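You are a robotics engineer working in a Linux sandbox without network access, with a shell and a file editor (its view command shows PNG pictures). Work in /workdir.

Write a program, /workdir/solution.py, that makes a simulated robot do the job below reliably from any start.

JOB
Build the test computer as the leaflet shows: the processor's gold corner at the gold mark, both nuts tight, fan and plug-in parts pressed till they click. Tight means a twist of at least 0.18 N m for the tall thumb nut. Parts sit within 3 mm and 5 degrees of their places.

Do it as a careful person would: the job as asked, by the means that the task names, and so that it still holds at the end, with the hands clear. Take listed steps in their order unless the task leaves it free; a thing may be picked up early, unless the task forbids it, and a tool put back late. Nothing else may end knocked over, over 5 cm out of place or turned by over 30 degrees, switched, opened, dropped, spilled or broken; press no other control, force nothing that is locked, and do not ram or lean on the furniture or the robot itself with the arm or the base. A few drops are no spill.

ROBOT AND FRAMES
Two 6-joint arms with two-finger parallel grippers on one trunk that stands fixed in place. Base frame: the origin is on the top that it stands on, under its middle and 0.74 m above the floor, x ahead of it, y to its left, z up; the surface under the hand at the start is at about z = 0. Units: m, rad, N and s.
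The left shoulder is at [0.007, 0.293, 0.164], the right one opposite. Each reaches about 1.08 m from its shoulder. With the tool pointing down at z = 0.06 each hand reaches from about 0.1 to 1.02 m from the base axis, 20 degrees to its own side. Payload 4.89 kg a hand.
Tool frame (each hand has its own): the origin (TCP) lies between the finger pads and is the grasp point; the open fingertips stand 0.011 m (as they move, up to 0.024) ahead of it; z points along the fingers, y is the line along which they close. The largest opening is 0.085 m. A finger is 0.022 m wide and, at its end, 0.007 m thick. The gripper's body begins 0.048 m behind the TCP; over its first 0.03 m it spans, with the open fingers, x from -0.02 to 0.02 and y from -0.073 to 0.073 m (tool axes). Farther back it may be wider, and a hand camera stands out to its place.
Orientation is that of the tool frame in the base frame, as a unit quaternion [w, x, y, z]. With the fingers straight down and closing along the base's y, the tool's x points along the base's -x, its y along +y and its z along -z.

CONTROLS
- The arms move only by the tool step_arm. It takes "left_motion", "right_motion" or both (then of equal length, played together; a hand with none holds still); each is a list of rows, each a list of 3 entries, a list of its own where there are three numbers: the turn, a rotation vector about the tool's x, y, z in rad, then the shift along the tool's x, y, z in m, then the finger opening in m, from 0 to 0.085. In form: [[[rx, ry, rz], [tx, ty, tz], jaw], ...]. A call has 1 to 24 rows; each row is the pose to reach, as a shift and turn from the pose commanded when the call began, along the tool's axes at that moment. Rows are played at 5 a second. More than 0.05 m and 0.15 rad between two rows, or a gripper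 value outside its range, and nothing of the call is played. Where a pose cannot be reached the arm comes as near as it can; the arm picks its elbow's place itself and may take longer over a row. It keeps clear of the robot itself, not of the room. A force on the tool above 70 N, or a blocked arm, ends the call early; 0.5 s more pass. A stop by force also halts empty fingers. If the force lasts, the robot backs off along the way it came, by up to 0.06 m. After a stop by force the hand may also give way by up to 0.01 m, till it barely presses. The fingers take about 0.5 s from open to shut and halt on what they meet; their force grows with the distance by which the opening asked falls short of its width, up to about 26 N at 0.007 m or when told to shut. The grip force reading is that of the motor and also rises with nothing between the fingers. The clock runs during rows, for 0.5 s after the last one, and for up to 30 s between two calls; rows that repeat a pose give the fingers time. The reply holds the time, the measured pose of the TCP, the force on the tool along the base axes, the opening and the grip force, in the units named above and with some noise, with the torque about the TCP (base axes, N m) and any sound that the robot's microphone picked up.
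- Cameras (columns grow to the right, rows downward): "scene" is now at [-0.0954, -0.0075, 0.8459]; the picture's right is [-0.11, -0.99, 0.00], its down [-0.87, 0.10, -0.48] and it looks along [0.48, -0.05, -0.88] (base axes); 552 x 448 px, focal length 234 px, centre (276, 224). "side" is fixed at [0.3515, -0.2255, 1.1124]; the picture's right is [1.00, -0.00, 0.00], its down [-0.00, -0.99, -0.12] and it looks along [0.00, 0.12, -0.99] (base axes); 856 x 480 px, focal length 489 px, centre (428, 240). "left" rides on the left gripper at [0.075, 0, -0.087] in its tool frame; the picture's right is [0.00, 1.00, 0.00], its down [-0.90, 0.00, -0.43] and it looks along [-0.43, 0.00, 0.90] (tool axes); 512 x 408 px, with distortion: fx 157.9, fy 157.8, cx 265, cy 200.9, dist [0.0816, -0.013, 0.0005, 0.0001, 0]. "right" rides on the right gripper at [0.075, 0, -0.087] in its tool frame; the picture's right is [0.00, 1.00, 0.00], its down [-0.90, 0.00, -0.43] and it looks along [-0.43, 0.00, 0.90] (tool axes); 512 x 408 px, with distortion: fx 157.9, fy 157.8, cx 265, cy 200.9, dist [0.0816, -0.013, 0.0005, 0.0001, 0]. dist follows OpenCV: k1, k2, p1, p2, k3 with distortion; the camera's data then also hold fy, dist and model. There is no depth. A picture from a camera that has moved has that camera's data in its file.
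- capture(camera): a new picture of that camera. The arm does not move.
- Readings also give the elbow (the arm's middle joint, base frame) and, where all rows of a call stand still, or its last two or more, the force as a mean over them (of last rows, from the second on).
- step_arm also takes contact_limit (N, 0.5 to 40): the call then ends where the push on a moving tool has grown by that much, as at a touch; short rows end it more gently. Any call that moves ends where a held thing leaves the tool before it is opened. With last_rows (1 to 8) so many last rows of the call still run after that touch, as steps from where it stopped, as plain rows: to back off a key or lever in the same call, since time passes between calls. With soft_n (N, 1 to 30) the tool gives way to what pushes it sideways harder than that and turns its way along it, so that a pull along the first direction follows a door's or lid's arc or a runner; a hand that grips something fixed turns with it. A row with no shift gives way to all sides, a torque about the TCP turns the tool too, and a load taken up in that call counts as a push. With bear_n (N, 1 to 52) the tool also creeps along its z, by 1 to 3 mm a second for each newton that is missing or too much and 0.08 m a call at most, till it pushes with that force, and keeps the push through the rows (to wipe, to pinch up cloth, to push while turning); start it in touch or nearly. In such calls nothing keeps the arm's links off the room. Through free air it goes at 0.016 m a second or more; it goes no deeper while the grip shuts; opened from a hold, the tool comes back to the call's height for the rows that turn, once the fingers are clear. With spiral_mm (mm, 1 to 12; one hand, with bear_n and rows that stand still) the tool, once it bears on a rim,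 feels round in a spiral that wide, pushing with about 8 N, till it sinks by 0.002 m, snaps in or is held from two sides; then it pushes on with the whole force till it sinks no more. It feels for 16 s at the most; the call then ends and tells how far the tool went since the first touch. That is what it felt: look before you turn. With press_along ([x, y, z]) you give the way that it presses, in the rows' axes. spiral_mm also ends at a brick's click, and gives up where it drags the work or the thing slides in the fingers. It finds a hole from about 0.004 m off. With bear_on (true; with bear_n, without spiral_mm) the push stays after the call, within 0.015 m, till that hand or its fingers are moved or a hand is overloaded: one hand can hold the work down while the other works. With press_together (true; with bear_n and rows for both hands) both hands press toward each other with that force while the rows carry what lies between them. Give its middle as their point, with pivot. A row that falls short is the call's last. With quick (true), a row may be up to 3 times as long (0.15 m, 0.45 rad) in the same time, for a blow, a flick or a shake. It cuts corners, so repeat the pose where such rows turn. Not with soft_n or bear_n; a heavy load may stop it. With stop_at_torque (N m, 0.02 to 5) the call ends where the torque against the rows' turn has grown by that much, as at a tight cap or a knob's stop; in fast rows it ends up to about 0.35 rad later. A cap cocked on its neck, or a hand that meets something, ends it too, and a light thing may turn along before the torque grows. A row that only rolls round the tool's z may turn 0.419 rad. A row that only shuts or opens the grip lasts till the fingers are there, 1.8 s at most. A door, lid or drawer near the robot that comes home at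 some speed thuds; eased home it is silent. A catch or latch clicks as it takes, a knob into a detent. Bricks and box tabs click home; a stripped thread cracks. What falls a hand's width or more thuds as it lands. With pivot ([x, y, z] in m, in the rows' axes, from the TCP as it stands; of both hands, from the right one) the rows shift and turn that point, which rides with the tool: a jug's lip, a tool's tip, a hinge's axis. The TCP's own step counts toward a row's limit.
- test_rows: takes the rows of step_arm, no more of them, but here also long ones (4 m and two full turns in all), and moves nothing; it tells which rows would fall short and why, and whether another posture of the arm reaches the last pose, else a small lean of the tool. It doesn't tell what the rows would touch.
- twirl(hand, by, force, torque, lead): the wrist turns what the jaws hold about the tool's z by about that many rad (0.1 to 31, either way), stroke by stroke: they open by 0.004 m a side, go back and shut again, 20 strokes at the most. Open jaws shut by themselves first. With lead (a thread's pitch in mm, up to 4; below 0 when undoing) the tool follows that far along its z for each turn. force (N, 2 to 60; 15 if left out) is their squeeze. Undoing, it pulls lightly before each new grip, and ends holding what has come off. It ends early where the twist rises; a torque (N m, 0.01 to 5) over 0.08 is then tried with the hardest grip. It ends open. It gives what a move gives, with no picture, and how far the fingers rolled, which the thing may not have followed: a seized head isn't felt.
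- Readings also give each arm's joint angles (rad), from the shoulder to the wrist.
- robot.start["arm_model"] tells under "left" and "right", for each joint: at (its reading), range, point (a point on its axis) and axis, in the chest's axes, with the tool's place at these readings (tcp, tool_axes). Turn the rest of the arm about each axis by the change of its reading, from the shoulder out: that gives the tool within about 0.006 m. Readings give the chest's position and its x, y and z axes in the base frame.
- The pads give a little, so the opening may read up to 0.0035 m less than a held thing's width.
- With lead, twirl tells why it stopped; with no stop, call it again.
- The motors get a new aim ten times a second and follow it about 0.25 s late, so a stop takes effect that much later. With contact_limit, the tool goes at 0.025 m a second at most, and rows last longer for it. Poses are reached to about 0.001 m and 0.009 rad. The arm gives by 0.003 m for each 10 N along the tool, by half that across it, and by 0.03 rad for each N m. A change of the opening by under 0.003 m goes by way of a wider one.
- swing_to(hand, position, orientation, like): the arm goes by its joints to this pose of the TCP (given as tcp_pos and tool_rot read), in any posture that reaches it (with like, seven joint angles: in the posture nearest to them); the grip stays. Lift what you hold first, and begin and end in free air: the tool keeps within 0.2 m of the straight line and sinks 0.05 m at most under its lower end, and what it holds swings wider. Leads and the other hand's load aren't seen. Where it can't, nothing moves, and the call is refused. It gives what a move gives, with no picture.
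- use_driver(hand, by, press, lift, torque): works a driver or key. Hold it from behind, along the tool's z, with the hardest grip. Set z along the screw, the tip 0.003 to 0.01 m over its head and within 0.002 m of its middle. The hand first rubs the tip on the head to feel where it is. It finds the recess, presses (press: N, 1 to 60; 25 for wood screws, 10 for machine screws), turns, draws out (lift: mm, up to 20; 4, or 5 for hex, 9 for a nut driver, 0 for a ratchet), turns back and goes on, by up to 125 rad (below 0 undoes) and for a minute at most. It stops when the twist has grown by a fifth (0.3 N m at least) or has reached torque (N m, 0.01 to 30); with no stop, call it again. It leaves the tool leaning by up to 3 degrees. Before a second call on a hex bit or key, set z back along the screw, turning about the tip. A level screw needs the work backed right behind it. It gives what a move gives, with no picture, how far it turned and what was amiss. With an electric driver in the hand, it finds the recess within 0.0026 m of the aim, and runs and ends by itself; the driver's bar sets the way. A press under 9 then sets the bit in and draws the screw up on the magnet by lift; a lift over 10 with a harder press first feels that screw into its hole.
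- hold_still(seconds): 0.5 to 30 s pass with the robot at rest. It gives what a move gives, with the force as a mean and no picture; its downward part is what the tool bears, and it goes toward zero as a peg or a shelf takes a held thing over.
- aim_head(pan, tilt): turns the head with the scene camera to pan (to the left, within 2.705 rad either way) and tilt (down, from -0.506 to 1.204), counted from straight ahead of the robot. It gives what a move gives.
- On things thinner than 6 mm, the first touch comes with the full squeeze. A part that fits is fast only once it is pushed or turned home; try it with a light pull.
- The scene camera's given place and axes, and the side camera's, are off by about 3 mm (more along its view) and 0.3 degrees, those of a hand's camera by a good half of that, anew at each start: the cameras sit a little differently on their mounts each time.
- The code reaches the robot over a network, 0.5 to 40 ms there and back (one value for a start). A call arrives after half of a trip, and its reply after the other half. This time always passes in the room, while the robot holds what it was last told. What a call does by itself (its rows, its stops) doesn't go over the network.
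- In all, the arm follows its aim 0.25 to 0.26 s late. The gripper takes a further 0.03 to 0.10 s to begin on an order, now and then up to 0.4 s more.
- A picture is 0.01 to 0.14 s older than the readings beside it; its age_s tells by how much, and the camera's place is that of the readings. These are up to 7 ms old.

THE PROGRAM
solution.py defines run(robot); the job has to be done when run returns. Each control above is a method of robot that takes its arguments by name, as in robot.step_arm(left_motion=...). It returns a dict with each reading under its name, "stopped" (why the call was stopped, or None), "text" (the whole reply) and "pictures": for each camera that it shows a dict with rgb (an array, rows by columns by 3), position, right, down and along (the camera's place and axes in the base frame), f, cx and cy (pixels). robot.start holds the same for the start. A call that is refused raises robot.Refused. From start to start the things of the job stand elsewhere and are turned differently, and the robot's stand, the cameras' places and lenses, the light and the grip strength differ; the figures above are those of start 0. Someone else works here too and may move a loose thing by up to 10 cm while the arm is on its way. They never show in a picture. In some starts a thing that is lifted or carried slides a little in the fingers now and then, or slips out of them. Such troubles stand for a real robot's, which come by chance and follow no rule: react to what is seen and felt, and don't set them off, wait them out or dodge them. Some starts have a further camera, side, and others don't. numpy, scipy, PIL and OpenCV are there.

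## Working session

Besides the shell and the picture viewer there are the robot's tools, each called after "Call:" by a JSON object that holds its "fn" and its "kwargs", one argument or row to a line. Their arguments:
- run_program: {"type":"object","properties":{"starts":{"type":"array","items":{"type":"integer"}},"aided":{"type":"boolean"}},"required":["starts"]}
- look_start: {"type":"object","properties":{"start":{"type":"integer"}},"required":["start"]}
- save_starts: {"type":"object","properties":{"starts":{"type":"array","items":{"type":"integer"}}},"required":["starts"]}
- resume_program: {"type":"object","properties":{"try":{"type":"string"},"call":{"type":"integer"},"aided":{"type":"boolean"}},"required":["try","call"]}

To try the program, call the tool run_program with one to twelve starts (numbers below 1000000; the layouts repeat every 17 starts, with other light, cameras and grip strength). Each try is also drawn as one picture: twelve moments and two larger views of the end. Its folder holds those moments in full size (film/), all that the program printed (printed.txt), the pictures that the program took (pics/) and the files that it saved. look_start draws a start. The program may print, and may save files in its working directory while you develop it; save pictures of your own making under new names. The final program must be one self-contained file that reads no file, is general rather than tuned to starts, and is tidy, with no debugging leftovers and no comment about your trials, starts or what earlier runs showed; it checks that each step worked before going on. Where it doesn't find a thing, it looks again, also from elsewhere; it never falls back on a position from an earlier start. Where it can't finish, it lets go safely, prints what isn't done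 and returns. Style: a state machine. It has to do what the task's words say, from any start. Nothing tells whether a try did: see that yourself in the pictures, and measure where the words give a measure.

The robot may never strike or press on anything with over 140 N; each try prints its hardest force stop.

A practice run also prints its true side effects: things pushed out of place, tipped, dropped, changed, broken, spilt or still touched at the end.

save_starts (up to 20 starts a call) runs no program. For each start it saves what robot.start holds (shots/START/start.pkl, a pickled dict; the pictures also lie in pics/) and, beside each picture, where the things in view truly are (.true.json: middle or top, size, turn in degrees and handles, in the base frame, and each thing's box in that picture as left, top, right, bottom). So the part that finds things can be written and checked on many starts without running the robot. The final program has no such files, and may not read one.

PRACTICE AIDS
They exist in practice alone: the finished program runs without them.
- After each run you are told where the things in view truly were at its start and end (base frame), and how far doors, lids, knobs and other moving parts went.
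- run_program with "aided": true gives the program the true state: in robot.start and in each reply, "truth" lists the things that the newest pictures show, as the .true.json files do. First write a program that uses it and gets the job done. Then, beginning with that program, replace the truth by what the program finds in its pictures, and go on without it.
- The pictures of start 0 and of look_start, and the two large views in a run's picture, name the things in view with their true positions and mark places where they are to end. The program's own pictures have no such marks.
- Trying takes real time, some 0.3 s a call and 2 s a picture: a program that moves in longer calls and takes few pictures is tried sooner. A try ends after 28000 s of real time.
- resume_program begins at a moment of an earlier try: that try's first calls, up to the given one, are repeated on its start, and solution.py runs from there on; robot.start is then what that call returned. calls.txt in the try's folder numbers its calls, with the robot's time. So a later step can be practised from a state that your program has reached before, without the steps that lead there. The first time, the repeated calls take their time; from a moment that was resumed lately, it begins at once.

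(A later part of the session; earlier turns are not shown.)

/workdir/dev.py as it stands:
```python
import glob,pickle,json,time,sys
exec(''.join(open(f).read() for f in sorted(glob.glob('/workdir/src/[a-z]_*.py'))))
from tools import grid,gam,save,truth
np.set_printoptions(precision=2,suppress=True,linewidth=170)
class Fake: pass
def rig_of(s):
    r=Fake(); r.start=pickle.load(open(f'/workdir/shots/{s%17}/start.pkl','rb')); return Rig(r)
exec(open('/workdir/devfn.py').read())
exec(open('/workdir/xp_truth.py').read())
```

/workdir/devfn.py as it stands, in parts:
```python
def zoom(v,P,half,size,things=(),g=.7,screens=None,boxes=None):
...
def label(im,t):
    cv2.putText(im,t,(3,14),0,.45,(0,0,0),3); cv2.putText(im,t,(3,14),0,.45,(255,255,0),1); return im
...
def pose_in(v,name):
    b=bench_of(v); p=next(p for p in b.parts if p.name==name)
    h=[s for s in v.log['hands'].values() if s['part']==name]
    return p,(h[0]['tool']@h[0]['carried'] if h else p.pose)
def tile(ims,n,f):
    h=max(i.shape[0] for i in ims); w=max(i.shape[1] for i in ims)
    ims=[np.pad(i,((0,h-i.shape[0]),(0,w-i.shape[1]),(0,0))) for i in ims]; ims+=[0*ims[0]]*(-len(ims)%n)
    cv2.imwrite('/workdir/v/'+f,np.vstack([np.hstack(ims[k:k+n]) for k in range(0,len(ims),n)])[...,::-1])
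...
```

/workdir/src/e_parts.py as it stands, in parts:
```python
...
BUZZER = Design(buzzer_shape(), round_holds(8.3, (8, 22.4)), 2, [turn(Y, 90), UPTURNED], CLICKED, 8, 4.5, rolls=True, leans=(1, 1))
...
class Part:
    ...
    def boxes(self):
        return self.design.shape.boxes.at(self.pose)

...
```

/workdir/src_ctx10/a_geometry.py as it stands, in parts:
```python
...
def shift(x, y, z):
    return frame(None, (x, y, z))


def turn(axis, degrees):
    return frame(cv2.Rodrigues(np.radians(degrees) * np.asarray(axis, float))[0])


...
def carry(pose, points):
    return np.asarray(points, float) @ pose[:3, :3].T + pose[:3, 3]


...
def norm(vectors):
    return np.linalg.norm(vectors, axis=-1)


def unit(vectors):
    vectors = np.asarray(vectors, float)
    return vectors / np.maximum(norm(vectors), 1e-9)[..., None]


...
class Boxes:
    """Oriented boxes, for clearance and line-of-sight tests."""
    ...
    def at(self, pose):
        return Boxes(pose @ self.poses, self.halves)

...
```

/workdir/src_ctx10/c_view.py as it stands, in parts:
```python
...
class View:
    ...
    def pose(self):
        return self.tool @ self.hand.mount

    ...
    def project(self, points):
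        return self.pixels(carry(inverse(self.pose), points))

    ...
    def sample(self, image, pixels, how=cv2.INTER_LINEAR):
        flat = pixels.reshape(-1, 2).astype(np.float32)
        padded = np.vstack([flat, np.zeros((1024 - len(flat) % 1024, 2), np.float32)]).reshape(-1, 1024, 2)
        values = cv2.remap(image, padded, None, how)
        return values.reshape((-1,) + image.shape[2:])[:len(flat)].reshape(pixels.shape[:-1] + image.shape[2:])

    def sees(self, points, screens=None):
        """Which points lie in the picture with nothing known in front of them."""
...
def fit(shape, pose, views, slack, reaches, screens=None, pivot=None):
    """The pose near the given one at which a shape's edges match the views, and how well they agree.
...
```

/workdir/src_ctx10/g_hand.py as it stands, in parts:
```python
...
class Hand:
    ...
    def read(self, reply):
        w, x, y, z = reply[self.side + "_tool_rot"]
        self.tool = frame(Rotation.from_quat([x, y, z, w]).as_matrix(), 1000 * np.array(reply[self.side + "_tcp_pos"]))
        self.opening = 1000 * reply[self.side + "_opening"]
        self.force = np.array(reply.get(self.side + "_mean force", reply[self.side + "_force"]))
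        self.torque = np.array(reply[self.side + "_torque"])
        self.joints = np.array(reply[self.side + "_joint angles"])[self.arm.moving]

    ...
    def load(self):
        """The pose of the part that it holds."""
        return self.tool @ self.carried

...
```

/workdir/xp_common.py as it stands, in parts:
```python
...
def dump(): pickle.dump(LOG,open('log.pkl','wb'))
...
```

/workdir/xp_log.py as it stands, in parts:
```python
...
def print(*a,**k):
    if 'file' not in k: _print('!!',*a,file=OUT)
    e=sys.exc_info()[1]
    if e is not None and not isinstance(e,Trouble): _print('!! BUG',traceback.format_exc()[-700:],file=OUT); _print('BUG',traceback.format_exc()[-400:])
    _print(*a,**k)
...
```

```bash
cd /workdir; ls runs | tail -12; for s in 15 16 5; do ls runs/021_start$s 2>/dev/null; done; df -h /workdir | tail -1; du -sh runs; free -m; W=170 sh lg.sh 021_start14 "^inspect memory module 4" | head -170
```

```text
020_start1
020_start12
020_start4
020_start9
021_start11
021_start14
021_start15
021_start16
021_start2
021_start4
021_start5
021_start7
detail.txt
pics
printed.txt
solution.py
detail.txt
pics
printed.txt
solution.py
detail.txt
pics
printed.txt
solution.py
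/dev/vda        252G  6.7G   75G   9% /
4.8G	runs
               total        used        free      shared  buff/cache   available
Mem:            3984         377        3270          13         568        3607
Swap:              0           0           0
inspect memory module 4 #614 t1202
 cred 1.12 doubt 0.00 [214.8 -343.8 25.4] tilt 0 e-t[-0.2 0.2 0.4] y-90 t1
judge memory module 4 #621 t1211
 r w6 o22 c8.3+2.8 tip[4 0 31] z[-0.3 0 -0.9] y[0 1 0] -> r w6 o9 c8.3+7.4 tip[4 0 31] z[-0.3 0 -0.9] y[0 1 0]
show memory module 4 #630 t1233
 load True [-0.8 0.8 1.1 -0.4 0.2 -0.3] [0.65, 0.57] e-t[0.2 2.3 -1.3] y-90 t6
insert memory module 4 #637 t1248
 #638 r [-2.1 -0.5 12.2 -0.2 -0.1 0] e-t[0.2 1.7 -1.5] y-90 t6 F [0.3 -0.1 0.2] o6.1
 #639 r [-1.2 -0.2 12 0.2 0.1 0.1] e-t[0.2 1.9 -0.6] y-90 t6 F [0.2 -0.2 0.3] o6.1
 #640 r [-1 0.3 12.2 0 0.1 0.1] e-t[0.4 2.4 -0.5] y-90 t6 F [-0.3 -0.5 -0.8] o6.1
 #641 r [-0.9 0.2 12.6 0 -0.1 0.1] e-t[0.4 2.3 -1.1] y-90 t6 F [1.8 0.4 -0.2] o6.1
 #642 r [-0.1 -0.1 13.2 0 -0.1 0.1] e-t[0.2 2 -0.5] y-90 t6 F [0.4 0.2 -0.4] o6.1
 #643 r [-0.1 0 4.9 0 -0.1 0.1] e-t[0.2 2.1 -0.8] y-90 t6 F [0.8 0.9 0.1] o6.1 ["TOUCH
 #644 r [0.1 0 4.8 -0.1 -0.1 0.1] e-t[0.4 2.1 -0.9] y-90 t6 F [-0.6 -0.1 4.5] {b5} o6.1
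 #645 r [0.3 0.4 4.7 -0.1 -0.2 0] e-t[-0.4 2.5 -1] y-89 t6 F [-0.2 -0.4 9.2] {b10} o6.1
 #646 r [0.9 0.8 4.5 0.1 -0.1 0.1] e-t[0.2 2.9 -1.2] y-90 t7 F [-1.2 -0.4 14.8] {b16} o6.1
 #647 r [1.1 1.7 4.2 0.1 -0.2 0.1] e-t[0.4 2.8 -1.5] y-90 t8 F [0.3 1.4 21.5] {b21} o6.1
 #648 r [-0.2 0.5 4.2 0 -0.2 0.1] e-t[0.1 2.6 -1.5] y-89 t8 F [1 -0.1 3.6] o6.1
 load True [0.5 -0.3 -1 0.5 0.3 -0] [0.70, 0.07] e-t[0 2.9 -0.5] y-89 t8
withdraw memory module 4 #650 t1271
 load True [-0.3 -0.3 0.4 0.4 -0.1 0.2] [0.73, 0.55] e-t[0.1 3.2 -0.4] y-89 t8
insert memory module 4 #653 t1274
 #654 r [-3 0.1 10.7 -0.2 -0.1 0.3] e-t[0.3 2.2 -1] y-89 t7 F [0.1 -0.3 -0.3] o6.1
 #655 r [0.6 0 12.2 0.2 0.1 -0] e-t[1 2 -0.4] y-90 t7 F [0.1 0.8 -0.6] o6.1
 #656 r [0.5 0.1 12 0.2 0.1 -0] e-t[0.9 2.1 -0.6] y-90 t7 F [-0.1 0.7 0.2] o6.1
 #657 r [0.6 0.1 4.9 0.2 0.1 -0] e-t[1 2.1 -0.7] y-90 t7 F [0 -0.5 0.7] o6.1 ["TOUCH
 #658 r [0.9 0.1 4.8 0.1 0.1 -0] e-t[0.3 2.2 -0.8] y-90 t7 F [-0.7 -0.4 4.8] {b5} o6.1
 #659 r [0.9 0.2 4.7 0.1 0.1 -0] e-t[0.3 2.3 -0.9] y-89 t7 F [-0.5 -0.4 8.5] {b10} o6.1
 #660 r [1.2 0.5 4.6 0.1 0 -0] e-t[0.5 2.6 -1] y-89 t7 F [-1.3 -1 15.3] {b16} o6.1
 #661 r [1.2 1.2 4.1 0.5 0 -0.1] e-t[0.5 3.1 -0.5] y-89 t9 F [-0.4 1.3 17.3] {b21} o6.4
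 #662 r [0.9 0.9 4.3 0.4 -0.3 -0.1] e-t[0.2 2.8 -1.4] y-89 t8 F [2.2 1.5 10] o6.4
 load True [0.3 -0.5 0 0.6 0.2 -0.5] [0.78, 0.04] e-t[0.6 2.5 -0.9] y-89 t8
withdraw memory module 4 #664 t1293
 load True [-0.4 -0.4 -0.2 0.8 0 0.6] [0.74, 0.42] e-t[0.2 2.3 -1] y-89 t8
insert memory module 4 #667 t1296
 #668 r [0.2 0.2 10.2 0 -0.2 -0.1] e-t[0.6 2.2 -0.5] y-89 t6 F [0.2 -0.4 0] o6.4
 #669 r [-0.3 1.6 11 0.1 0.4 0] e-t[0.2 2.5 -0.7] y-89 t6 F [0.7 -0.3 -0.1] o6.4
 #670 r [-0.1 1.9 5 0.1 0.4 0] e-t[0.4 2.8 -0.7] y-89 t6 F [-0.5 -0.1 1.8] o6.4 ["TOUCH
 #671 r [-0.1 2.1 4.8 0 0.2 -0.1] e-t[1.4 2.1 -0.9] y-89 t6 F [-0.3 0.1 5.2] {b5} o6.4
 #672 r [1.4 2.1 4.2 0 -0.3 -0.1] e-t[0.8 2.1 -1.5] y-89 t6 F [3 -0.7 9.1] {b10} o6.4
 #673 r [1.5 2.6 3.9 0.4 -0.3 -0.1] e-t[0.8 2.5 -0.8] y-89 t7 F [0.5 1 14.4] {b16} o6.4
 #674 r [1.5 2.7 3.7 0.4 -0.4 -0.1] e-t[0.8 2.6 -1] y-89 t7 F [-1.3 0.8 20.6] {b21} o6.4
 #675 r [1.4 2.2 3.9 0.4 -0.5 -0.1] e-t[1.7 2.1 -0.7] y-89 t6 F [6.3 2 1.2] o6.4
 load True [1.4 -0.5 -0.4 0.5 1.7 -0.3] [0.66, 0.24] e-t[0.6 1.9 0.1] y-89 t6
withdraw memory module 4 #677 t1314
 load True [-1.7 0.8 0.9 -1.4 -2.9 -0.8] [0.59, 0.55] e-t[-0.3 1.4 -1.1] y-89 t5
insert memory module 4 #680 t1317
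 #681 r [-1.7 -1.4 11.2 0.3 -0.2 -0.2] e-t[0.4 1.4 -1.5] y-90 t5 F [-0.2 0.4 0.7] o5.9
 #682 r [-1 -0.7 11.3 0.2 0.3 -0.2] e-t[0.3 2.1 -1.3] y-90 t5 F [0.7 0 -0.4] o5.9
 #683 r [-0.6 -0.4 11.2 0.2 0 -0.1] e-t[0.5 2.4 -0.5] y-90 t5 F [0.3 0.1 -0.3] o5.9
 #684 r [0.2 -1.1 11.4 -0.1 0 -0] e-t[0.3 1.8 -1.3] y-90 t5 F [0.1 1.2 0.3] o5.9
 #685 r [-0.7 -0.9 4.6 -0.1 0 -0] e-t[0.4 2 -1.1] y-90 t5 F [-0.2 0.4 0.5] o5.9 ["TOUCH
 #686 r [-0.5 -0.8 4.6 -0.1 0 -0] e-t[0.6 2.1 -1.1] y-90 t5 F [-0.8 -0.3 3.8] {b5} o5.9
 #687 r [0.5 -0.6 4.3 -0.1 -0.1 -0] e-t[-0.4 1.3 -1.3] y-90 t5 F [0.2 -1.1 9] {b10} o5.9
 #688 r [0.7 -0.3 4.1 0.1 -0.1 -0.2] e-t[-0.2 1.5 -1.5] y-90 t5 F [-1.3 1 15.8] {b16} o5.9
 #689 r [0.9 0 4 0.1 -0.2 -0.2] e-t[0 1.8 -1.7] y-90 t6 F [-1.1 0.9 21.3] {b21} o6.5
 #690 r [-0.5 0.2 4.3 -0.1 -0.2 -0] e-t[-0.4 2.1 -1.4] y-90 t6 F [0.6 0.2 3.3] o6.5
 load True [0.1 -0.2 -0.8 0.4 0.3 0.4] [0.64, 0.05] e-t[0.1 2 -0.6] y-90 t6
withdraw memory module 4 #692 t1338
 load True [-0.3 0.9 0.9 -1.4 -0.5 -0.1] [0.66, 0.44] e-t[-0.1 2.2 -1.1] y-91 t5
insert memory module 4 #696 t1342
 #697 r [1.9 0.8 12.3 0.1 -0.3 -0.3] e-t[0 1.7 -1.3] y-90 t6 F [0 0.4 -1.2] o6.2
 #698 r [1.3 0.7 12.3 0.1 0.2 0.2] e-t[-0.4 2.6 -1.4] y-90 t6 F [-0.1 -0.3 0.2] o6.2
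 #699 r [1.3 -0.1 12.1 0.2 0.2 -0] e-t[0.6 1.8 -0.6] y-90 t6 F [0.4 0.2 -1] o6.2
 #700 r [1.4 0.1 5.6 0.2 0.2 -0] e-t[-0.3 2 -1.1] y-90 t5 F [0.4 0.1 0.9] o6.2 ["TOUCH
 #701 r [1.5 0.1 5.5 0 0.2 -0.1] e-t[-0.2 2 -1.2] y-90 t5 F [-1.2 -0.3 4.9] {b5} o6.2
 #702 r [2.5 0.1 5.8 0.1 0.2 -0.2] e-t[-0.2 2 -0.9] y-90 t4 F [0.1 -0.9 9.2] {b10} o6.2
 #703 r [2.6 0.1 5.6 0.3 0.2 -0.1] e-t[-0.1 0.9 -1.1] y-90 t4 F [-1 2.1 16.7] {b16} o6.2
 #704 r [2.5 0.7 4.6 0.1 0.1 -0.2] e-t[-0.3 1.6 -1] y-91 t4 F [-0.1 -0.3 21.9] {b21} o6.2
 #705 r [0.8 0.3 4.5 0.1 0.1 -0.2] e-t[0 1.2 -1.1] y-91 t3 F [1.4 0.1 3] o6.2
 load True [-1 -0.2 -1 0.2 -1.7 0.3] [0.72, 0.07] e-t[0.6 1.1 -0.4] y-91 t3
withdraw memory module 4 #707 t1361
 load True [0.2 -1.8 -0.3 2.4 0 1.3] [0.88, 0.44] e-t[0.7 0.1 -0.7] y-91 t3
insert memory module 4 #710 t1364
 #711 r [-0.9 -0.1 10.7 0.2 -0.2 -0.2] e-t[0.3 -0.3 0] y-90 t1 F [-0.3 0.6 -0.4] o6.2
 #712 r [-0.1 0.5 8.4 0.3 -0.4 -0.2] e-t[0 0.3 -0.2] y-90 t1 F [2.2 1 1] o6.2 ["TOUCH
 #713 r [-1.4 0.4 12 0.2 -0.2 -0.2] e-t[-0.2 0.2 -0.7] y-90 t1 F [0.3 0.2 -0.8] o6.2
 #714 r [-1.3 0.4 12.5 0.2 0.1 -0.1] e-t[-0.1 0.2 -0.1] y-90 t1 F [0.4 -0.8 0.1] o6.2
 #715 r [-1.5 0.1 11.9 0.1 0.3 -0] e-t[-0.1 -0.1 0.2] y-90 t1 F [1 -0.5 0.1] o6.2
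 #716 r [-0.8 -0.1 4.5 0.1 -0.2 -0] e-t[1.4 -0.3 -1.2] y-90 t2 F [-0.2 -0.2 0] o6.2 ["TOUCH
 #717 r [-1 0 4.3 0.2 0.1 -0.1] e-t[1.2 -0.2 -1.3] y-90 t2 F [0.1 -0.6 5.2] {b5} o6.2
 #718 r [-0.1 0.1 3.8 0.2 -0.3 -0.2] e-t[1.1 -0.1 -1.9] y-90 t4 F [3.4 -1 10.9] {b10} o6.2
 #719 r [-0.1 0.2 3.7 0.2 -0.3 -0.2] e-t[2.1 0 -1] y-90 t5 F [1.5 -1 15.2] {b16} o6.2
 #720 r [-0.1 0.7 3.4 0.1 -0.3 -0.3] e-t[2.1 0.5 -1.3] y-90 t5 F [0 -1.4 18.5] {b21} o6.2
 #721 r [-0.7 0.8 3.3 0.2 -0.4 -0.2] e-t[1.4 0.6 -2.3] y-90 t5 F [3.1 0 5.8] o6.2
 load True [2.9 0.2 -0.2 0.1 4.7 0.1] [0.72, 0.14] e-t[0.2 0.9 -0.8] y-90 t5
withdraw memory module 4 #723 t1385
!! memory module 4: it does not go in
recover memory module 4 #724 t1388
show memory module 4 #725 t1389
 load True [0.1 -0.6 -0.4 0.7 0 -0.2] [0.82, 0.41] e-t[0.6 0 -0.7] y-90 t0
insert memory module 4 #731 t1400
 #732 r [-2 0.5 9.8 0.1 -0.2 0.1] e-t[0 0.3 -0.9] y-90 t1 F [0.1 -0.3 0] o6.2
 #733 r [-0.5 0.6 12.7 0.1 0.4 0.1] e-t[0.7 0.4 0] y-90 t1 F [-0.7 0.4 -0.1] o6.2
 #734 r [0.7 -0.3 12.3 0.1 0.1 -0.2] e-t[0.7 -0.5 -0.3] y-90 t1 F [-0.7 0.1 -0.2] o6.2
 #735 r [0.6 0.3 11.6 0.1 0.1 -0.2] e-t[0.6 0.1 -0] y-90 t1 F [0.5 -1 0] o6.2
 #736 r [0.2 0.3 7.6 0.1 0.2 -0.2] e-t[0.3 0.1 -0.1] y-90 t1 F [0.9 0.2 -0.8] o6.2 ["TOUCH
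 #737 r [0.2 0.6 6.9 0.1 0.2 -0.2] e-t[0.3 0.4 0.2] y-90 t1 F [-0.5 -0.1 2.9] {b5} o6.2
 #738 r [0.6 0.2 5.1 0.1 0.2 -0.2] e-t[0.7 0 -0.6] y-90 t2 F [0 -1.5 8.5] {b10} o6.2
 #739 r [0.9 0.3 1.5 0 0 -0.1] e-t[0.9 0.1 -1.2] y-90 t1 F [-2.7 -1.3 14.6] {b16} o6.2
 #740 r [0 0.2 -0.2 0 0.3 -0.1] e-t[0.1 0 -0.9] y-90 t0 F [-4.1 -2.9 19] {b21} o6.2 [heard: snap]
check memory module 4 #745 t1426
 seated memory module 4 cred 1.10 [0.1 -0.3 0.7 0.6 -0.3 0] e-t[0.1 -0.5 0] y-90 t1
inspect network card #747 t1426
 cred 1.25 doubt 0.00 [394.9 50.6 14] tilt 90 e-t[-0.1 -0.4 0] y-1 t90
judge network card #754 t1439
 l w45 o61 c10.7+2.9 tip[-5 31 30] z[-0.9 -0.3 0] y[0 0 -1] -> r w12 o28 c3.4+2.5 tip[-2 -6 35] z[0 0 -1] y[-1 0 0] PASS
hand_over network card #762 t1457
 #763 l [324.5 24.8 234.1] F [-0.6 0 -0.1] o45.0
 #764 r [303 -62.9 281.7] F [0.6 0.4 0.3] o22.1
 #765 r [301.8 -58.1 286] F [0.6 0.6 -0.4] o22.1
 load True [-2.4 -0.9 0.4 0.2 -0.1 1.5] [0.73, 0.35] e-t[0.2 0.4 0.2] y-40 t51
 #768 r [320 -42 264.6] F [-0.2 0 -0.4] o22.1
 #769 r [320.9 -41 264.7] F [0.5 0 -0.1] o22.1
 #770 r [319.8 -41.1 263.6] F [0.1 -0.2 -0.5] o22.1
 #771 r [320.9 -41 263.8] F [0 -0.5 0.3] o22.1
 #772 r [320.8 -42.1 264.4] F [-0.9 0.4 -0.2] o22.1
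 #773 r [337.2 -28.5 247.4] F [0.4 0 -0.9] o22.1
 #774 r [337.1 -28.7 247.2] F [-0.4 -1 0] o12.1
 #775 l [324.8 25.1 233.8] F [0.5 0.3 0.2] o53.0
 #776 l [325.8 70.6 271.3] F [0.1 0.1 0] o53.0
show network card #776 t1483
 load True [2.4 -0.4 2.5 0.6 3.4 -0.1] [0.36, 0.65] e-t[0.5 0 0] y-90 t4
insert network card #783 t1498
 #784 r [-0.1 0.4 13.6 0 0.1 0.3] e-t[0.2 -0.5 0.2] y-90 t1 F [-0.2 0.7 0] o12.1
 #785 r [0 0.1 11.6 0.1 0 -0.1] e-t[0.3 -0.9 0.2] y-90 t1 F [-0.3 -0.6 -0.1] o12.1
 #786 r [-0.1 0.2 5.6 0.1 0 -0.1] e-t[0.2 -0.8 0.2] y-90 t1 F [-1 -0.1 0.1] o12.1 ["TOUCH
 #787 r [0 0.2 5.5 0.1 0 -0.1] e-t[0.3 -0.8 0.1] y-90 t1 F [-2.1 -1.2 5.1] {b5} o12.1
 #788 r [0.1 0.1 3.4 0.1 0 -0.1] e-t[0.4 0.1 0] y-90 t1 F [-1.6 -2.8 11.4] {b10} o12.1
 #789 r [0 0 -0.3 0.3 -0.1 -0.2] e-t[0.2 -0.1 -0.7] y-90 t1 F [-3.1 -4.9 16.8] {b16} o12.1 [heard: snap]
check network card #792 t1517
 seated network card cred 0.96 [-0.1 -0.3 -0.5 -0.1 0.4 -0.2] e-t[0.2 -0.1 -0.9] y-90 t1
inspect buzzer #794 t1517
 cred 1.40 doubt 0.00 [191.6 328 17.2] tilt 91 e-t[-0.4 0 0.2] y39 t91
judge buzzer #801 t1534
 l w17 o33 c10.3+4.7 tip[-1 0 3] z[0.9 0 -0.3] y[0 1 0] -> -
 #806 l [196.4 332.5 38.2] F [-0.7 -0.5 0] o33.5 ["TOUCH
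set_down buzzer #809 t1554
 #811 l [375.8 202 39.8] F [-0.3 -0.8 1.7] o17.0 ["TOUCH
inspect buzzer #813 t1569
 cred 1.12 doubt 0.00 [384.3 206.6 17.1] tilt 90 e-t[7.3 -0.4 0.1] y90 t91
judge buzzer #817 t1575
 l w17 o33 c8.3+1.8 tip[5 0 4] z[1 0 0] y[0 -1 0] -> r w17 o33 c6.6+2.2 tip[0 0 16] z[0 0 -1] y[-1 0.3 0] PASS
hand_over buzzer #823 t1592
 #824 l [339.5 16.2 235.2] F [-0.5 -0.2 -1.4] o16.8
 #825 r [284 -46.8 284.2] F [-0.3 0.4 -0.4] o26.8
 load True [-0.7 0.1 1.6 0 1.3 -0.4] [1.15, 0.93] e-t[4.2 3.2 -5.8] y-171 t130
!! buzzer: it has moved too far in the fingers to be passed on
recover buzzer #827 t1598
regrip buzzer #828 t1601
hand_over buzzer #829 t1605
 #830 l [339.6 17 234.3] F [-0.1 0.3 -0.1] o16.8
 #831 r [285.9 -48.5 282.7] F [0.3 0.1 0.3] o26.8
 #832 r [283.7 -47.4 284.8] F [-0.1 0 0.1] o26.8
 load True [0.1 0 -0.4 0 -0.1 -0] [1.12, 0.53] e-t[4.5 4.5 -5.6] y-171 t130
 #835 r [302.7 -30.3 262.9] F [1 -0.1 0] o26.8
 #836 r [317.5 -16.9 245.8] F [0.1 0.2 0.1] o26.8
 #837 r [317.5 -17.2 245.8] F [0.1 -0.5 0] o16.7
 #838 l [339.5 17.1 234.2] F [-0.1 0.1 -0.1] o25.3
 #839 l [339.2 63.5 272.4] F [0.8 0.2 0.9] o25.3
show buzzer #839 t1620
 load True [0.1 -0.4 -0.5 0 0.1 -0] [1.23, 1.07] e-t[-0.1 -0.6 -7.7] y-101 t180
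 pins True 58.0 est yaw -137 e-t[-0.4 -0.8 -7.9] y109 t179
 load True [-1 0.4 -0.1 -0.2 -2.2 0] [1.14, 0.59] e-t[0.8 0.3 -7.7] y-114 t179
insert buzzer #864 t1662
 #865 r [0.8 1.5 10 0.3 -0.4 0.2] e-t[0.1 0.1 -7.8] y-114 F [0.4 -0.2 1.3] o16.7
 #866 r [0 0.3 9.4 0 0 -0.2] e-t[0.3 0.9 -7.4] y-114 F [0.2 0.3 0.4] o16.7
 #867 r [0.3 0.4 1.1 0 0 -0.2] e-t[0.6 0 -7.7] y-114 F [0 -0.5 1.5] o16.7 ["TOUCH
 #868 r [0.4 0.5 0.9 0 -0.1 -0.2] e-t[0.7 0.1 -7.9] y-114 F [-0.5 -0.8 4.8] {b5} o16.7
 #869 r [0.6 1 0.9 0 -0.1 -0.2] e-t[0.9 0.6 -6.9] y-114 F [-0.6 -1.9 9.3] {b10} o16.7
```

```bash
cd /workdir && for s in 15 16 5; do echo == $s; grep -v "^ " runs/021_start$s/detail.txt | tail -3 | cut -c1-200; cat runs/021_start$s/printed.txt | tail -5; ls -la --time-style=full-iso runs/021_start$s/detail.txt; ls runs/021_start$s/pics | wc -l; done; ls -la --time-style=full-iso runs/021_start*/detail.txt; dmesg 2>/dev/null | tail; W=170 sh lg.sh 021_start14 "^insert buzzer" | head -60
```

```text
== 15
next_part processor #75 t146 real321
inspect copper block #75 t146 real321
find copper block #80 t158 real329
-rw-r--r-- 1 agent agent 3975 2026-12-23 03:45:11.801310669 +0000 runs/021_start15/detail.txt
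90
== 16
show cooler #105 t191 real369
carry_over cooler #105 t191 real369
aim cooler #109 t200 real376
-rw-r--r-- 1 agent agent 6635 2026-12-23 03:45:33.629309689 +0000 runs/021_start16/detail.txt
82
== 5
show cooler #113 t211 real368
carry_over cooler #113 t211 real368
aim cooler #117 t224 real378
-rw-r--r-- 1 agent agent 7031 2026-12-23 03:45:34.597309645 +0000 runs/021_start5/detail.txt
82
-rw-r--r-- 1 agent agent 51515 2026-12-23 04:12:43.093236511 +0000 runs/021_start11/detail.txt
-rw-r--r-- 1 agent agent 85496 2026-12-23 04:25:51.565201102 +0000 runs/021_start14/detail.txt
-rw-r--r-- 1 agent agent  3975 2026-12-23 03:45:11.801310669 +0000 runs/021_start15/detail.txt
-rw-r--r-- 1 agent agent  6635 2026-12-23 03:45:33.629309689 +0000 runs/021_start16/detail.txt
-rw-r--r-- 1 agent agent 54328 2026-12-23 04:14:31.441231645 +0000 runs/021_start2/detail.txt
-rw-r--r-- 1 agent agent 56518 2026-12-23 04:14:42.333231156 +0000 runs/021_start4/detail.txt
-rw-r--r-- 1 agent agent  7031 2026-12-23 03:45:34.597309645 +0000 runs/021_start5/detail.txt
-rw-r--r-- 1 agent agent 58623 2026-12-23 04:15:13.237229768 +0000 runs/021_start7/detail.txt
insert buzzer #864 t1662
 #865 r [0.8 1.5 10 0.3 -0.4 0.2] e-t[0.1 0.1 -7.8] y-114 F [0.4 -0.2 1.3] o16.7
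 #866 r [0 0.3 9.4 0 0 -0.2] e-t[0.3 0.9 -7.4] y-114 F [0.2 0.3 0.4] o16.7
 #867 r [0.3 0.4 1.1 0 0 -0.2] e-t[0.6 0 -7.7] y-114 F [0 -0.5 1.5] o16.7 ["TOUCH
 #868 r [0.4 0.5 0.9 0 -0.1 -0.2] e-t[0.7 0.1 -7.9] y-114 F [-0.5 -0.8 4.8] {b5} o16.7
 #869 r [0.6 1 0.9 0 -0.1 -0.2] e-t[0.9 0.6 -6.9] y-114 F [-0.6 -1.9 9.3] {b10} o16.7
 #870 r [0.6 1.5 0.7 0.3 -0.3 -0.2] e-t[0.9 0 -7.1] y-114 F [0 -1.9 14.6] {b16} o16.7
 #871 r [0.7 1.9 -1.2 0.3 -0.3 -0.2] e-t[0 0.4 -9] y-113 F [-0.5 -1.6 19.4] {b21} o16.7
 #872 r [0.3 1 -1 0.2 -0.2 -0.3] e-t[0.6 0.6 -9.8] y-113 F [0.3 1.2 4] o16.7
 load True [1 -0.6 -1.9 1.6 1.1 0.1] [1.09, 0.39] e-t[0.3 -0.1 -7.7] y-113 t179
check buzzer #878 t1684
 measure buzzer 0.90 [1.3 -0.1 0.8 1.5 -1.6 -0.1] [0.92, 0.50] tilt 2 e-t[0.3 0.3 -8] y-113 t180
 measure buzzer 0.89 [-0.4 0.2 0.6 1.1 0.5 0.2] [0.93, 0.47] tilt 3 e-t[0.4 0.3 -8] y-113 t180
 seated buzzer cred 1.32 [1.3 -0.1 0.8 1.5 -1.6 -0.1] e-t[0.3 0.3 -8] y-113 t180
inspect buzzer #880 t1684
 cred 1.25 doubt 0.00 [169.8 -68.3 34.1] tilt 2 e-t[-0.2 -0.3 -6.9] y-113 t180
judge buzzer #886 t1696
 astray 1.4 1.9
thumb buzzer #886 t1696
 #887 r [170.5 -69.7 102.1] F [0 -0.5 -0.5] o0.0
 #888 r [170.4 -69.7 76.7] F [-0.6 -0.6 -0.2] o0.0
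 #889 r [170.4 -69.8 75.7] F [0.2 -1 1.5] o0.0
 #890 r [170.1 -69.7 75.8] F [-0.6 -0.4 -0.2] o0.0 ["TOUCH
 #891 r [170.3 -69.6 75.6] F [-0.3 -0.8 4.7] {b5} o0.0
 #892 r [169.7 -68.2 75.7] F [1.1 -0.9 6.4] o0.0
 #893 r [170.2 -67.8 75.2] F [-0.5 -3.2 16.8] {b20} o0.0
 #894 r [170.5 -67.5 74.8] F [-1.5 -3.7 26.6] {b28} o0.0
 #895 r [170.9 -66.4 74.7] F [-2 -4 35.1] {b36} o0.0
 #896 r [170.3 -67.2 75.3] F [1.6 0.6 11.4] {b5} o0.0
 #897 r [169.4 -68.1 75.6] F [1.5 0.7 7.7] o0.0
 #898 r [168.3 -69.3 127.6] F [0.3 0.2 0.3] o0.0
 #899 r [168.3 -69.3 127.6] F [0.2 0.2 0.1] o85.1
check buzzer #899 t1719
 measure buzzer 0.86 [-0.3 1.2 0.7 1.5 0.3 0] [0.86] tilt 2 e-t[-0.1 0.5 -8.1] y-113 t180
 measure buzzer 0.90 [0.5 0.6 0.3 1.5 -1.1 -0.1] [0.90] tilt 2 e-t[-0.2 0 -6.8] y-113 t180
 seated buzzer cred 1.28 [-0.3 1.2 0.7 1.5 0.3 0] e-t[-0.1 0.5 -8.1] y-113 t180
inspect buzzer #900 t1719
 cred 1.32 doubt 0.00 [168.6 -66.9 33.8] tilt 2 e-t[-0.4 0.1 -7.2] y-113 t180
judge buzzer #904 t1725
 astray 0.9 1.6
thumb buzzer #904 t1725
 #905 r [169.8 -67.5 99] F [-0.4 -0.7 -0.5] o0.1
 #906 r [169.5 -67.1 75.9] F [-1.4 0.3 2.4] o0.1
 #907 r [169.6 -67.1 75.9] F [-0.5 -0.4 1.2] o0.1 ["TOUCH
 #908 r [169.7 -66.9 75.8] F [-0.6 -0.5 4.7] {b5} o0.1
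 #909 r [169.7 -68.1 75.7] F [0.2 0.9 2.8] o0.1
 #910 r [169.8 -67.7 75.2] F [-0.9 -1.4 17] {b20} o0.1
 #911 r [170 -67.1 74.9] F [-2 -2.4 26.7] {b28} o0.1
 #912 r [170.5 -66.3 74.8] F [-2.4 -3.9 35.4] {b36} o0.1
 #913 r [169.9 -67.1 75.7] F [0.4 1 10.2] {b5} o0.1
 #914 r [169.8 -67.2 75.7] F [1.2 1.4 6.1] o0.1
 #915 r [170.2 -68.5 75.7] F [0.3 1.2 5.2] o0.1
 #916 r [169.6 -68.6 75.6] F [0.5 0.6 4] o0.1
 #917 r [169.8 -68.3 75.6] F [0.1 0 5.9] o0.1
 #918 r [169.8 -68.3 128.1] F [0.4 0.2 0] o0.1
 #919 r [169.8 -68.3 128] F [-0.1 0 0.1] o85.2
check buzzer #919 t1752
 measure buzzer 0.94 [-0.5 0 0.2 1.6 0.1 0.1] [0.94] tilt 2 e-t[-0.4 1.3 -8.6] y-113 t180
 measure buzzer 0.98 [0.2 0 0.4 0.4 0.2 0] [0.92] tilt 2 e-t[-0.4 1.5 -9.1] y-113 t180
 seated buzzer cred 1.36 [-0.5 0 0.2 1.6 0.1 0.1] e-t[-0.4 1.3 -8.6] y-113 t180
```

```bash
cd /workdir && cat > a1.py <<'E'
exec(open('/workdir/dev.py').read())
V,rig,d=load('021_start14')
ims=[]
W=[v for v in V if v.tag=='inspect buzzer']
for v,P in zip(W[:4],[(191.6,328,17)]*2+[(380,206.6,17)]*2): ims.append(label(zoom(v,P,25,240),v.tag))
W=[v for v in V if v.tag=='hand_over buzzer'][:2]+[v for v in V if v.tag=='show buzzer'][:4]
for v in W:
    p,T=pose_in(v,'buzzer'); ims.append(label(zoom(v,carry(T,BUZZER.middle),25,240,[(BUZZER.shape,T)]),v.tag))
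W=[v for v in V if v.tag=='aim memory module 4'][:2]
p,T=pose_in([v for v in V if v.tag=='push_home memory module 4'][0],'memory module 4')
tile(ims,5,'a.png')
ims=[]
for v in W:
    p,T=pose_in(v,'memory module 4'); ims.append(label(zoom(v,carry(T,p.design.middle),75,600,[(p.design.shape,T)]),v.tag))
tile(ims,2,'b.png')
E
python3 a1.py; grep -n -A8 "^inspect buzzer #813" runs/021_start14/detail.txt | cut -c1-170; grep -A12 "^plan buzzer" runs/021_start14/detail.txt | tail -14 | cut -c1-170
```

```text
761:inspect buzzer #813 t1569 real2297
762-    measure buzzer 0.50 [-0.   2.1 -2.2  0.   0.4 -3.6] ['0.34', '0.64'] tilt 90  e-t[-0.  -3.6 -1.9] y90 t91
763-    measure buzzer 1.02 [-0.1  0.6  1.8  7.1  5.3 -0.9] ['1.04', '0.99'] tilt 90  e-t[-0.3 -0.3  0.1] y90 t91
764-    measure buzzer 1.03 [-0.2 -0.1 -0.6 -5.   3.8 -0.9] ['1.05', '0.99'] tilt 90  e-t[ 7.3 -0.4  0.1] y90 t91
765-    cred 1.12 doubt 0.00 [384.3 206.6  17.1] tilt 90  e-t[ 7.3 -0.4  0.1] y90 t91
766-judge buzzer #817 t1575 real2302
767-plan buzzer #817 t1575 real2302
768-    l w17 o33 c8.3+1.8 tip[5. 0. 4.] z[1. 0. 0.] y[-0. -1.  0.] -> r w17 o33 c6.6+2.2 tip[-0. -0. 16.] z[ 0.  0. -1.] y[-1.   0.3  0. ] PASS
769-approach buzzer #817 t1575 real2309
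--
plan buzzer #1052 t1971 real2675
    r w17 o33 c3.3+2.5 tip[ 0.  0. 10.] z[ 0.  0. -1.] y[ 1.  -0.3  0. ] -> r w17 o33 c3.3+2.8 tip[ 0.  0. 10.] z[ 0.  0. -1.] y[ 1.  -0.3  0. ] 
approach buzzer #1052 t1971 real2676
    measure buzzer 0.90 [ 0.4  0.3  0.3  1.7 -1.  -0. ] ['0.97', '0.74', '0.95'] tilt 2  e-t[-0.7 -0.2 -6.8] y-88 t180
grasp buzzer #1054 t1978 real2680
show buzzer #1058 t1986 real2685
    load True [  1.2  -0.  -21.1   1.  -41.6   0. ] ['1.66', '0.00']  e-t[-2.4 -8.8 11.5] y-89 t179
    pins True 51.0 est yaw 78  e-t[-2.1  8.2 12.3] y122 t179
regrip buzzer #1075 t2010 real2711
set_down buzzer #1075 t2010 real2713
!! buzzer: there is no clear spot for it
recover buzzer #1077 t2025 real2727
regrip buzzer #1078 t2027 real2728
```

View /workdir/v/a.png

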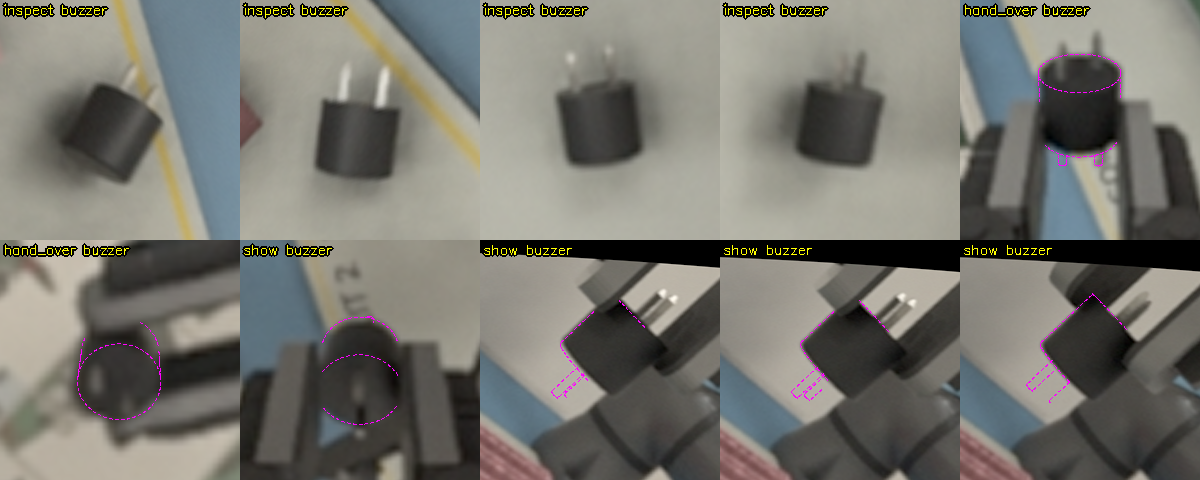

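View /workdir/v/b.png

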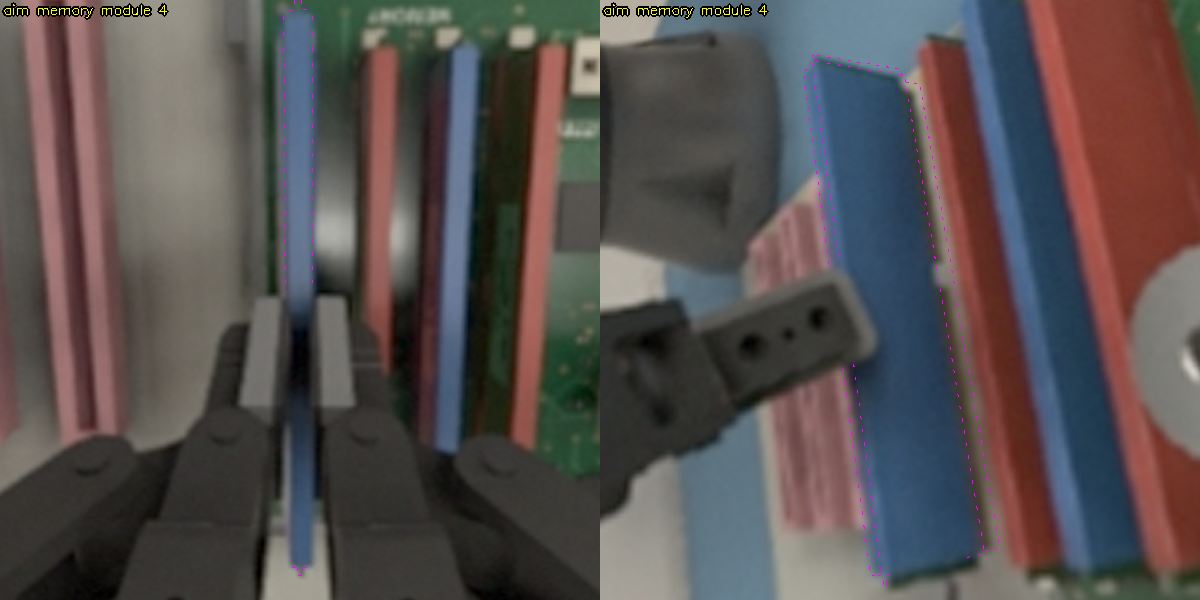

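```bash
cd /workdir && cat > a4.py <<'E'
exec(open('/workdir/dev.py').read())
# collect small crops for buzzer views: (views, pose, right?)
out=[]
for f in sorted(glob.glob('runs/0[12]*/log.pkl')):
    run=f.split('/')[1]
    if int(run[:3])<12: continue
    d=pickle.load(open(f,'rb')); L=d['log']
    keep=[k for k,l in enumerate(L) if l['tag'].endswith('buzzer') and l['tag'].split()[0] in('inspect','approach','show','hand_over','aim')]
    if not keep: continue
    d['log']=[L[0],L[1]]+[L[k] for k in keep]
    import os; os.makedirs('runs/bz_'+run,exist_ok=True); pickle.dump(d,open('runs/bz_%s/log.pkl'%run,'wb')); print(run,len(keep),end='; ')
E
python3 a4.py
```

```text
013_start10 9; 013_start13 7; 013_start2 12; 013_start6 7; 017_start10 7; 018_start10 14; 018_start2 28; 018_start6 28; 019_start3 15; 019_start8 31; 020_start1 15; 020_start12 15; 020_start9 15; 021_start11 18; 021_start14 56; 021_start2 18; 021_start4 15; 021_start7 28; 
```

```bash
cd /workdir && cat > a5.py <<'E'
exec(open('/workdir/dev.py').read())
END_FOR_END=shift(0,0,15)@turn(X,180)@shift(0,0,-15)
def pin_marks(pose, views, screens=None):
    """How clearly the views show two thin lines where this pose has the buzzer's pins, however it has rolled."""
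    angles = np.radians(np.arange(0, 360, 10))
    points = carry(pose, [(3.9 * np.cos(angle), 3.9 * np.sin(angle), z) for angle in angles for z in range(2, 7)])
    marks = 0
    for view in views:
        pixels = view.project(points)
        across = (view.project(points + unit(np.cross(pose[:3, 2], points - view.eye))) - pixels)[:, None]
        seen = view.sees(points, BUZZER.shape.boxes[:1].at(pose) + (screens or Boxes()))
        lines = view.sample(view.rgb, pixels[:, None] + across * np.arange(-3, 3.1, 0.5)[:, None], cv2.INTER_CUBIC)
        left, middle, right = lines[:, :5], lines[:, 4:9], lines[:, 8:]
        ridge = np.sqrt(np.maximum(((middle - left) * (middle - right)).mean(-1), 0)) / (middle.mean(-1) + 40)
        marks += (np.minimum(ridge, 0.12) * seen[:, None]).reshape(len(angles), 5, 5).mean(1).max(1)
    return np.minimum(marks[:18], marks[18:]).max() / len(views) / 0.12
def tru(v,P):
    T=[np.array(t['centre'])*1e3 for t in v.log['truth'] or [] if t['name']=='buzzer']
    return T[0] if T else None
for f in sorted(glob.glob('runs/bz_*')):
    V,rig,d=load(f.split('/')[1]); V=V[2:]
    for k,v in enumerate(V):
        if v.tag.startswith('approach') and k>=2 and V[k-1].tag.startswith('inspect'):
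            p,T=pose_in(v,'buzzer'); t=tru(v,T)
            if t is None: continue
            if norm(carry(T@END_FOR_END,BUZZER.middle)-t)<norm(carry(T,BUZZER.middle)-t): T=T@END_FOR_END
            W=V[k-2:k]
            print(f[8:],'insp up%.1f err%.1f'%(T[2,2],norm(carry(T,BUZZER.middle)-t)),'right %.2f wrong %.2f'%(pin_marks(T,W),pin_marks(T@END_FOR_END,W)))
        if v.tag.startswith('show') and V[k-1].tag.split()[0]!='show' and k+8<=len(V):
            r=[]
            for w in V[k+2:k+8]:
                try: p,T=pose_in(w,'buzzer')
                except: continue
                t=tru(w,T)
                if t is None: continue
                T=fit(BUZZER.shape, T, [w], (2, 2, 2, 2, 2, 0.01), (4, 2, 1.5), pivot=T @ shift(*BUZZER.middle))[0]
                if norm(carry(T@END_FOR_END,BUZZER.middle)-t)<norm(carry(T,BUZZER.middle)-t): T=T@END_FOR_END
                r.append((pin_marks(T,[w]),pin_marks(T@END_FOR_END,[w])))
            if r: print(f[8:],'   show right %.2f wrong %.2f'%tuple(np.mean(r,0)))
E
OMP_NUM_THREADS=1 python3 a5.py
```

```text
013_start10 insp up0.0 err0.6 right 0.80 wrong 0.11
013_start13 insp up-0.0 err0.4 right 0.80 wrong 0.14
013_start2 insp up-0.0 err0.8 right 0.94 wrong 0.05
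013_start2 insp up0.0 err0.6 right 0.50 wrong 0.10
013_start6 insp up-1.0 err1.0 right 0.79 wrong 0.00
017_start10 insp up-0.0 err0.7 right 0.80 wrong 0.13
018_start10 insp up-0.0 err0.9 right 0.80 wrong 0.14
018_start10    show right 0.32 wrong 0.62
018_start2 insp up0.0 err1.2 right 0.88 wrong 0.13
018_start2 insp up-0.0 err0.8 right 0.59 wrong 0.09
018_start6 insp up-1.0 err0.6 right 0.89 wrong 0.00
018_start6    show right 0.83 wrong 0.35
018_start6 insp up-0.0 err0.3 right 0.74 wrong 0.14
018_start6    show right 0.18 wrong 0.19
019_start3 insp up-0.0 err0.4 right 0.59 wrong 0.05
019_start3    show right 1.00 wrong 0.34
019_start8 insp up0.0 err0.9 right 0.80 wrong 0.08
019_start8 insp up-0.0 err1.0 right 0.85 wrong 0.07
019_start8    show right 0.00 wrong 0.25
019_start8 insp up-0.0 err0.5 right 0.66 wrong 0.14
019_start8    show right 0.89 wrong 0.33
020_start1 insp up-0.0 err0.9 right 0.60 wrong 0.13
020_start1    show right 1.00 wrong 0.34
020_start12 insp up-0.0 err0.9 right 0.80 wrong 0.09
020_start12    show right 1.00 wrong 0.34
020_start9 insp up-0.0 err0.4 right 1.00 wrong 0.04
020_start9    show right 0.93 wrong 0.36
021_start11 insp up-0.0 err0.4 right 0.80 wrong 0.05
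021_start11 insp up-0.0 err0.6 right 0.94 wrong 0.06
021_start11    show right 0.97 wrong 0.13
021_start14 insp up-0.0 err0.4 right 0.90 wrong 0.09
021_start14 insp up0.0 err0.5 right 0.57 wrong 0.08
021_start14    show right 0.33 wrong 0.04
021_start14 insp up-1.0 err0.6 right 0.87 wrong 0.00
021_start14    show right 0.50 wrong 0.30
021_start14 insp up-1.0 err0.8 right 0.72 wrong 0.00
021_start14    show right 0.00 wrong 0.16
021_start2 insp up-0.0 err0.9 right 0.76 wrong 0.06
021_start2 insp up-0.0 err0.6 right 1.00 wrong 0.08
021_start2    show right 0.79 wrong 0.20
021_start4 insp up-0.0 err0.3 right 0.70 wrong 0.16
021_start4    show right 0.90 wrong 0.22
021_start7 insp up0.0 err0.7 right 0.70 wrong 0.10
021_start7    show right 0.00 wrong 0.25
021_start7 insp up1.0 err0.9 right 0.00 wrong 0.40
021_start7    show right 0.97 wrong 0.20
```

```bash
cd /workdir && W=150 sh lg.sh 021_start7 "^inspect buzzer" "^inspect battery" | grep -v "^ #.* o[0-9.]*$" | head -90; cat > a1.py <<'E'
exec(open('/workdir/dev.py').read())
ims=[]
for run in ('bz_021_start7','bz_019_start8','bz_018_start10'):
    V,rig,d=load(run)
    W=[v for v in V if v.tag=='show buzzer'][:6]
    for v in W:
        p,T=pose_in(v,'buzzer'); ims.append(label(zoom(v,carry(T,BUZZER.middle),30,200,[(BUZZER.shape,T)]),run))
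tile(ims,6,'a.png')
E
python3 a1.py
```

```text
inspect buzzer #510 t1016
 cred 0.02 doubt 0.00 [330.9 299.5 37.2] tilt 20
find buzzer #515 t1024
 guesses buzzer [200 272 9]
inspect buzzer #523 t1032
 cred 1.10 doubt 0.00 [203.5 278.2 8.4] tilt 90 e-t[-0.5 0.2 0.4] y147 t91
judge buzzer #527 t1041
 l w17 o33 c14.9+4.7 tip[-1 0 16] z[0.7 0 -0.7] y[0 1 0] -> l w17 o20 c14.9+10.1 tip[-1 0 16] z[0.7 0 -0.7] y[0 1 0]
 #532 l [191.7 258.4 24.5] F [-0.6 -0.2 0.7] o32.9 ["TOUCH
show buzzer #535 t1062
 load True [0.3 0.2 -0.4 -0.1 1.7 0.1] [1.12, 0.01] e-t[-0.2 0.9 0.1] y-12 t46
 pins True -0.0 est yaw -75 e-t[0.4 -0.3 0.3] y-162 t46
 load True [-0.2 0.1 0.4 0 -1.4 -0] [1.11, 0.40] e-t[-0.1 0 -0.4] y-86 t1
insert buzzer #559 t1104
 #561 l [0.1 -0.2 7.7 0 0.3 -0] e-t[0.5 0.7 -0.1] y-86 t0 F [0 -0.8 -1.6] o16.8 ["TOUCH
 #563 l [-0.1 0 1 -0.9 0.6 -2.9] e-t[0.4 0.1 0.2] y-89 t1 F [0.9 1.1 7.5] {b10 sp3} o16.8 [ heard: snap, S: it sank and bears again, or is held from t
 LEAN #568 release buzzer {1: 7, 2: 1, 3: 5, 4: 2}
 #569 l [-0.7 -3.7 10.3 -1 0.5 -2.8] e-t[-0.2 -0.6 1.4] y-90 t7 F [0.1 -0.4 0] o16.8 [heard: pop]
check buzzer #571 t1129
 measure buzzer 0.49 [0.3 -2.6 2.6 0.8 -2.8 -0] [0.41, -0.06] tilt 3 e-t[0.3 0 -6.2] y-90 t6
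 measure buzzer 0.77 [0 0.7 0.3 2.6 -0.6 0.1] [0.82, 0.35] tilt 6 e-t[-0.2 0.1 -0.4] y-90 t6
 seated buzzer cred 0.77 [-0.4 -1.6 8.5 5.4 -1.6 -2.7] e-t[-0.2 0.1 -0.4] y-90 t6
inspect buzzer #573 t1129
 cred 0.93 doubt 0.00 [268.9 -119.9 40.7] tilt 6 e-t[0.9 0.1 -0.3] y-90 t6
judge buzzer #578 t1143
 astray 3.7 8.5
 r w17 o27 c3.3+3.5 tip[0 0 10] z[0 0 -1] y[0.9 0.5 0] -> r w17 o33 c3.3+2.7 tip[0 0 10] z[0 0 -1] y[0.9 0.5 0]
show buzzer #586 t1160
 load True [-0.1 0.2 0.6 0 0.9 -0] [1.53, 0.63] e-t[0 0.3 0.1] y-89 t3
 pins True 42.0 est yaw 27 e-t[0.2 0 0.1] y121 t2
 load True [0 0 0.1 0 0.9 0] [1.11, 0.40] e-t[0.1 0.5 0.1] y-86 t2
insert buzzer #610 t1195
 #616 r [0.3 0.2 8.4 0 0.2 0] e-t[-0.6 0.1 -0.4] y-86 t3 F [-0.8 1 -0.7] o16.9 ["TOUCH
 LEAN #618 insert buzzer {1: 5, 2: 1, 3: 5, 4: 2}
 #618 r [0.2 -0.1 0.4 0 0.4 -1.9] e-t[0.3 0.8 -0.4] y-89 t1 F [1.1 -0.4 7.5] {b10 sp3} o16.9 [ heard: snap, S: it sank and bears again, or is held fro
check buzzer #620 t1215
 seated buzzer cred 1.30 [0.2 -0.2 0.2 -0.2 -0.7 0] e-t[0.3 0.7 -0.7] y-90 t1
```

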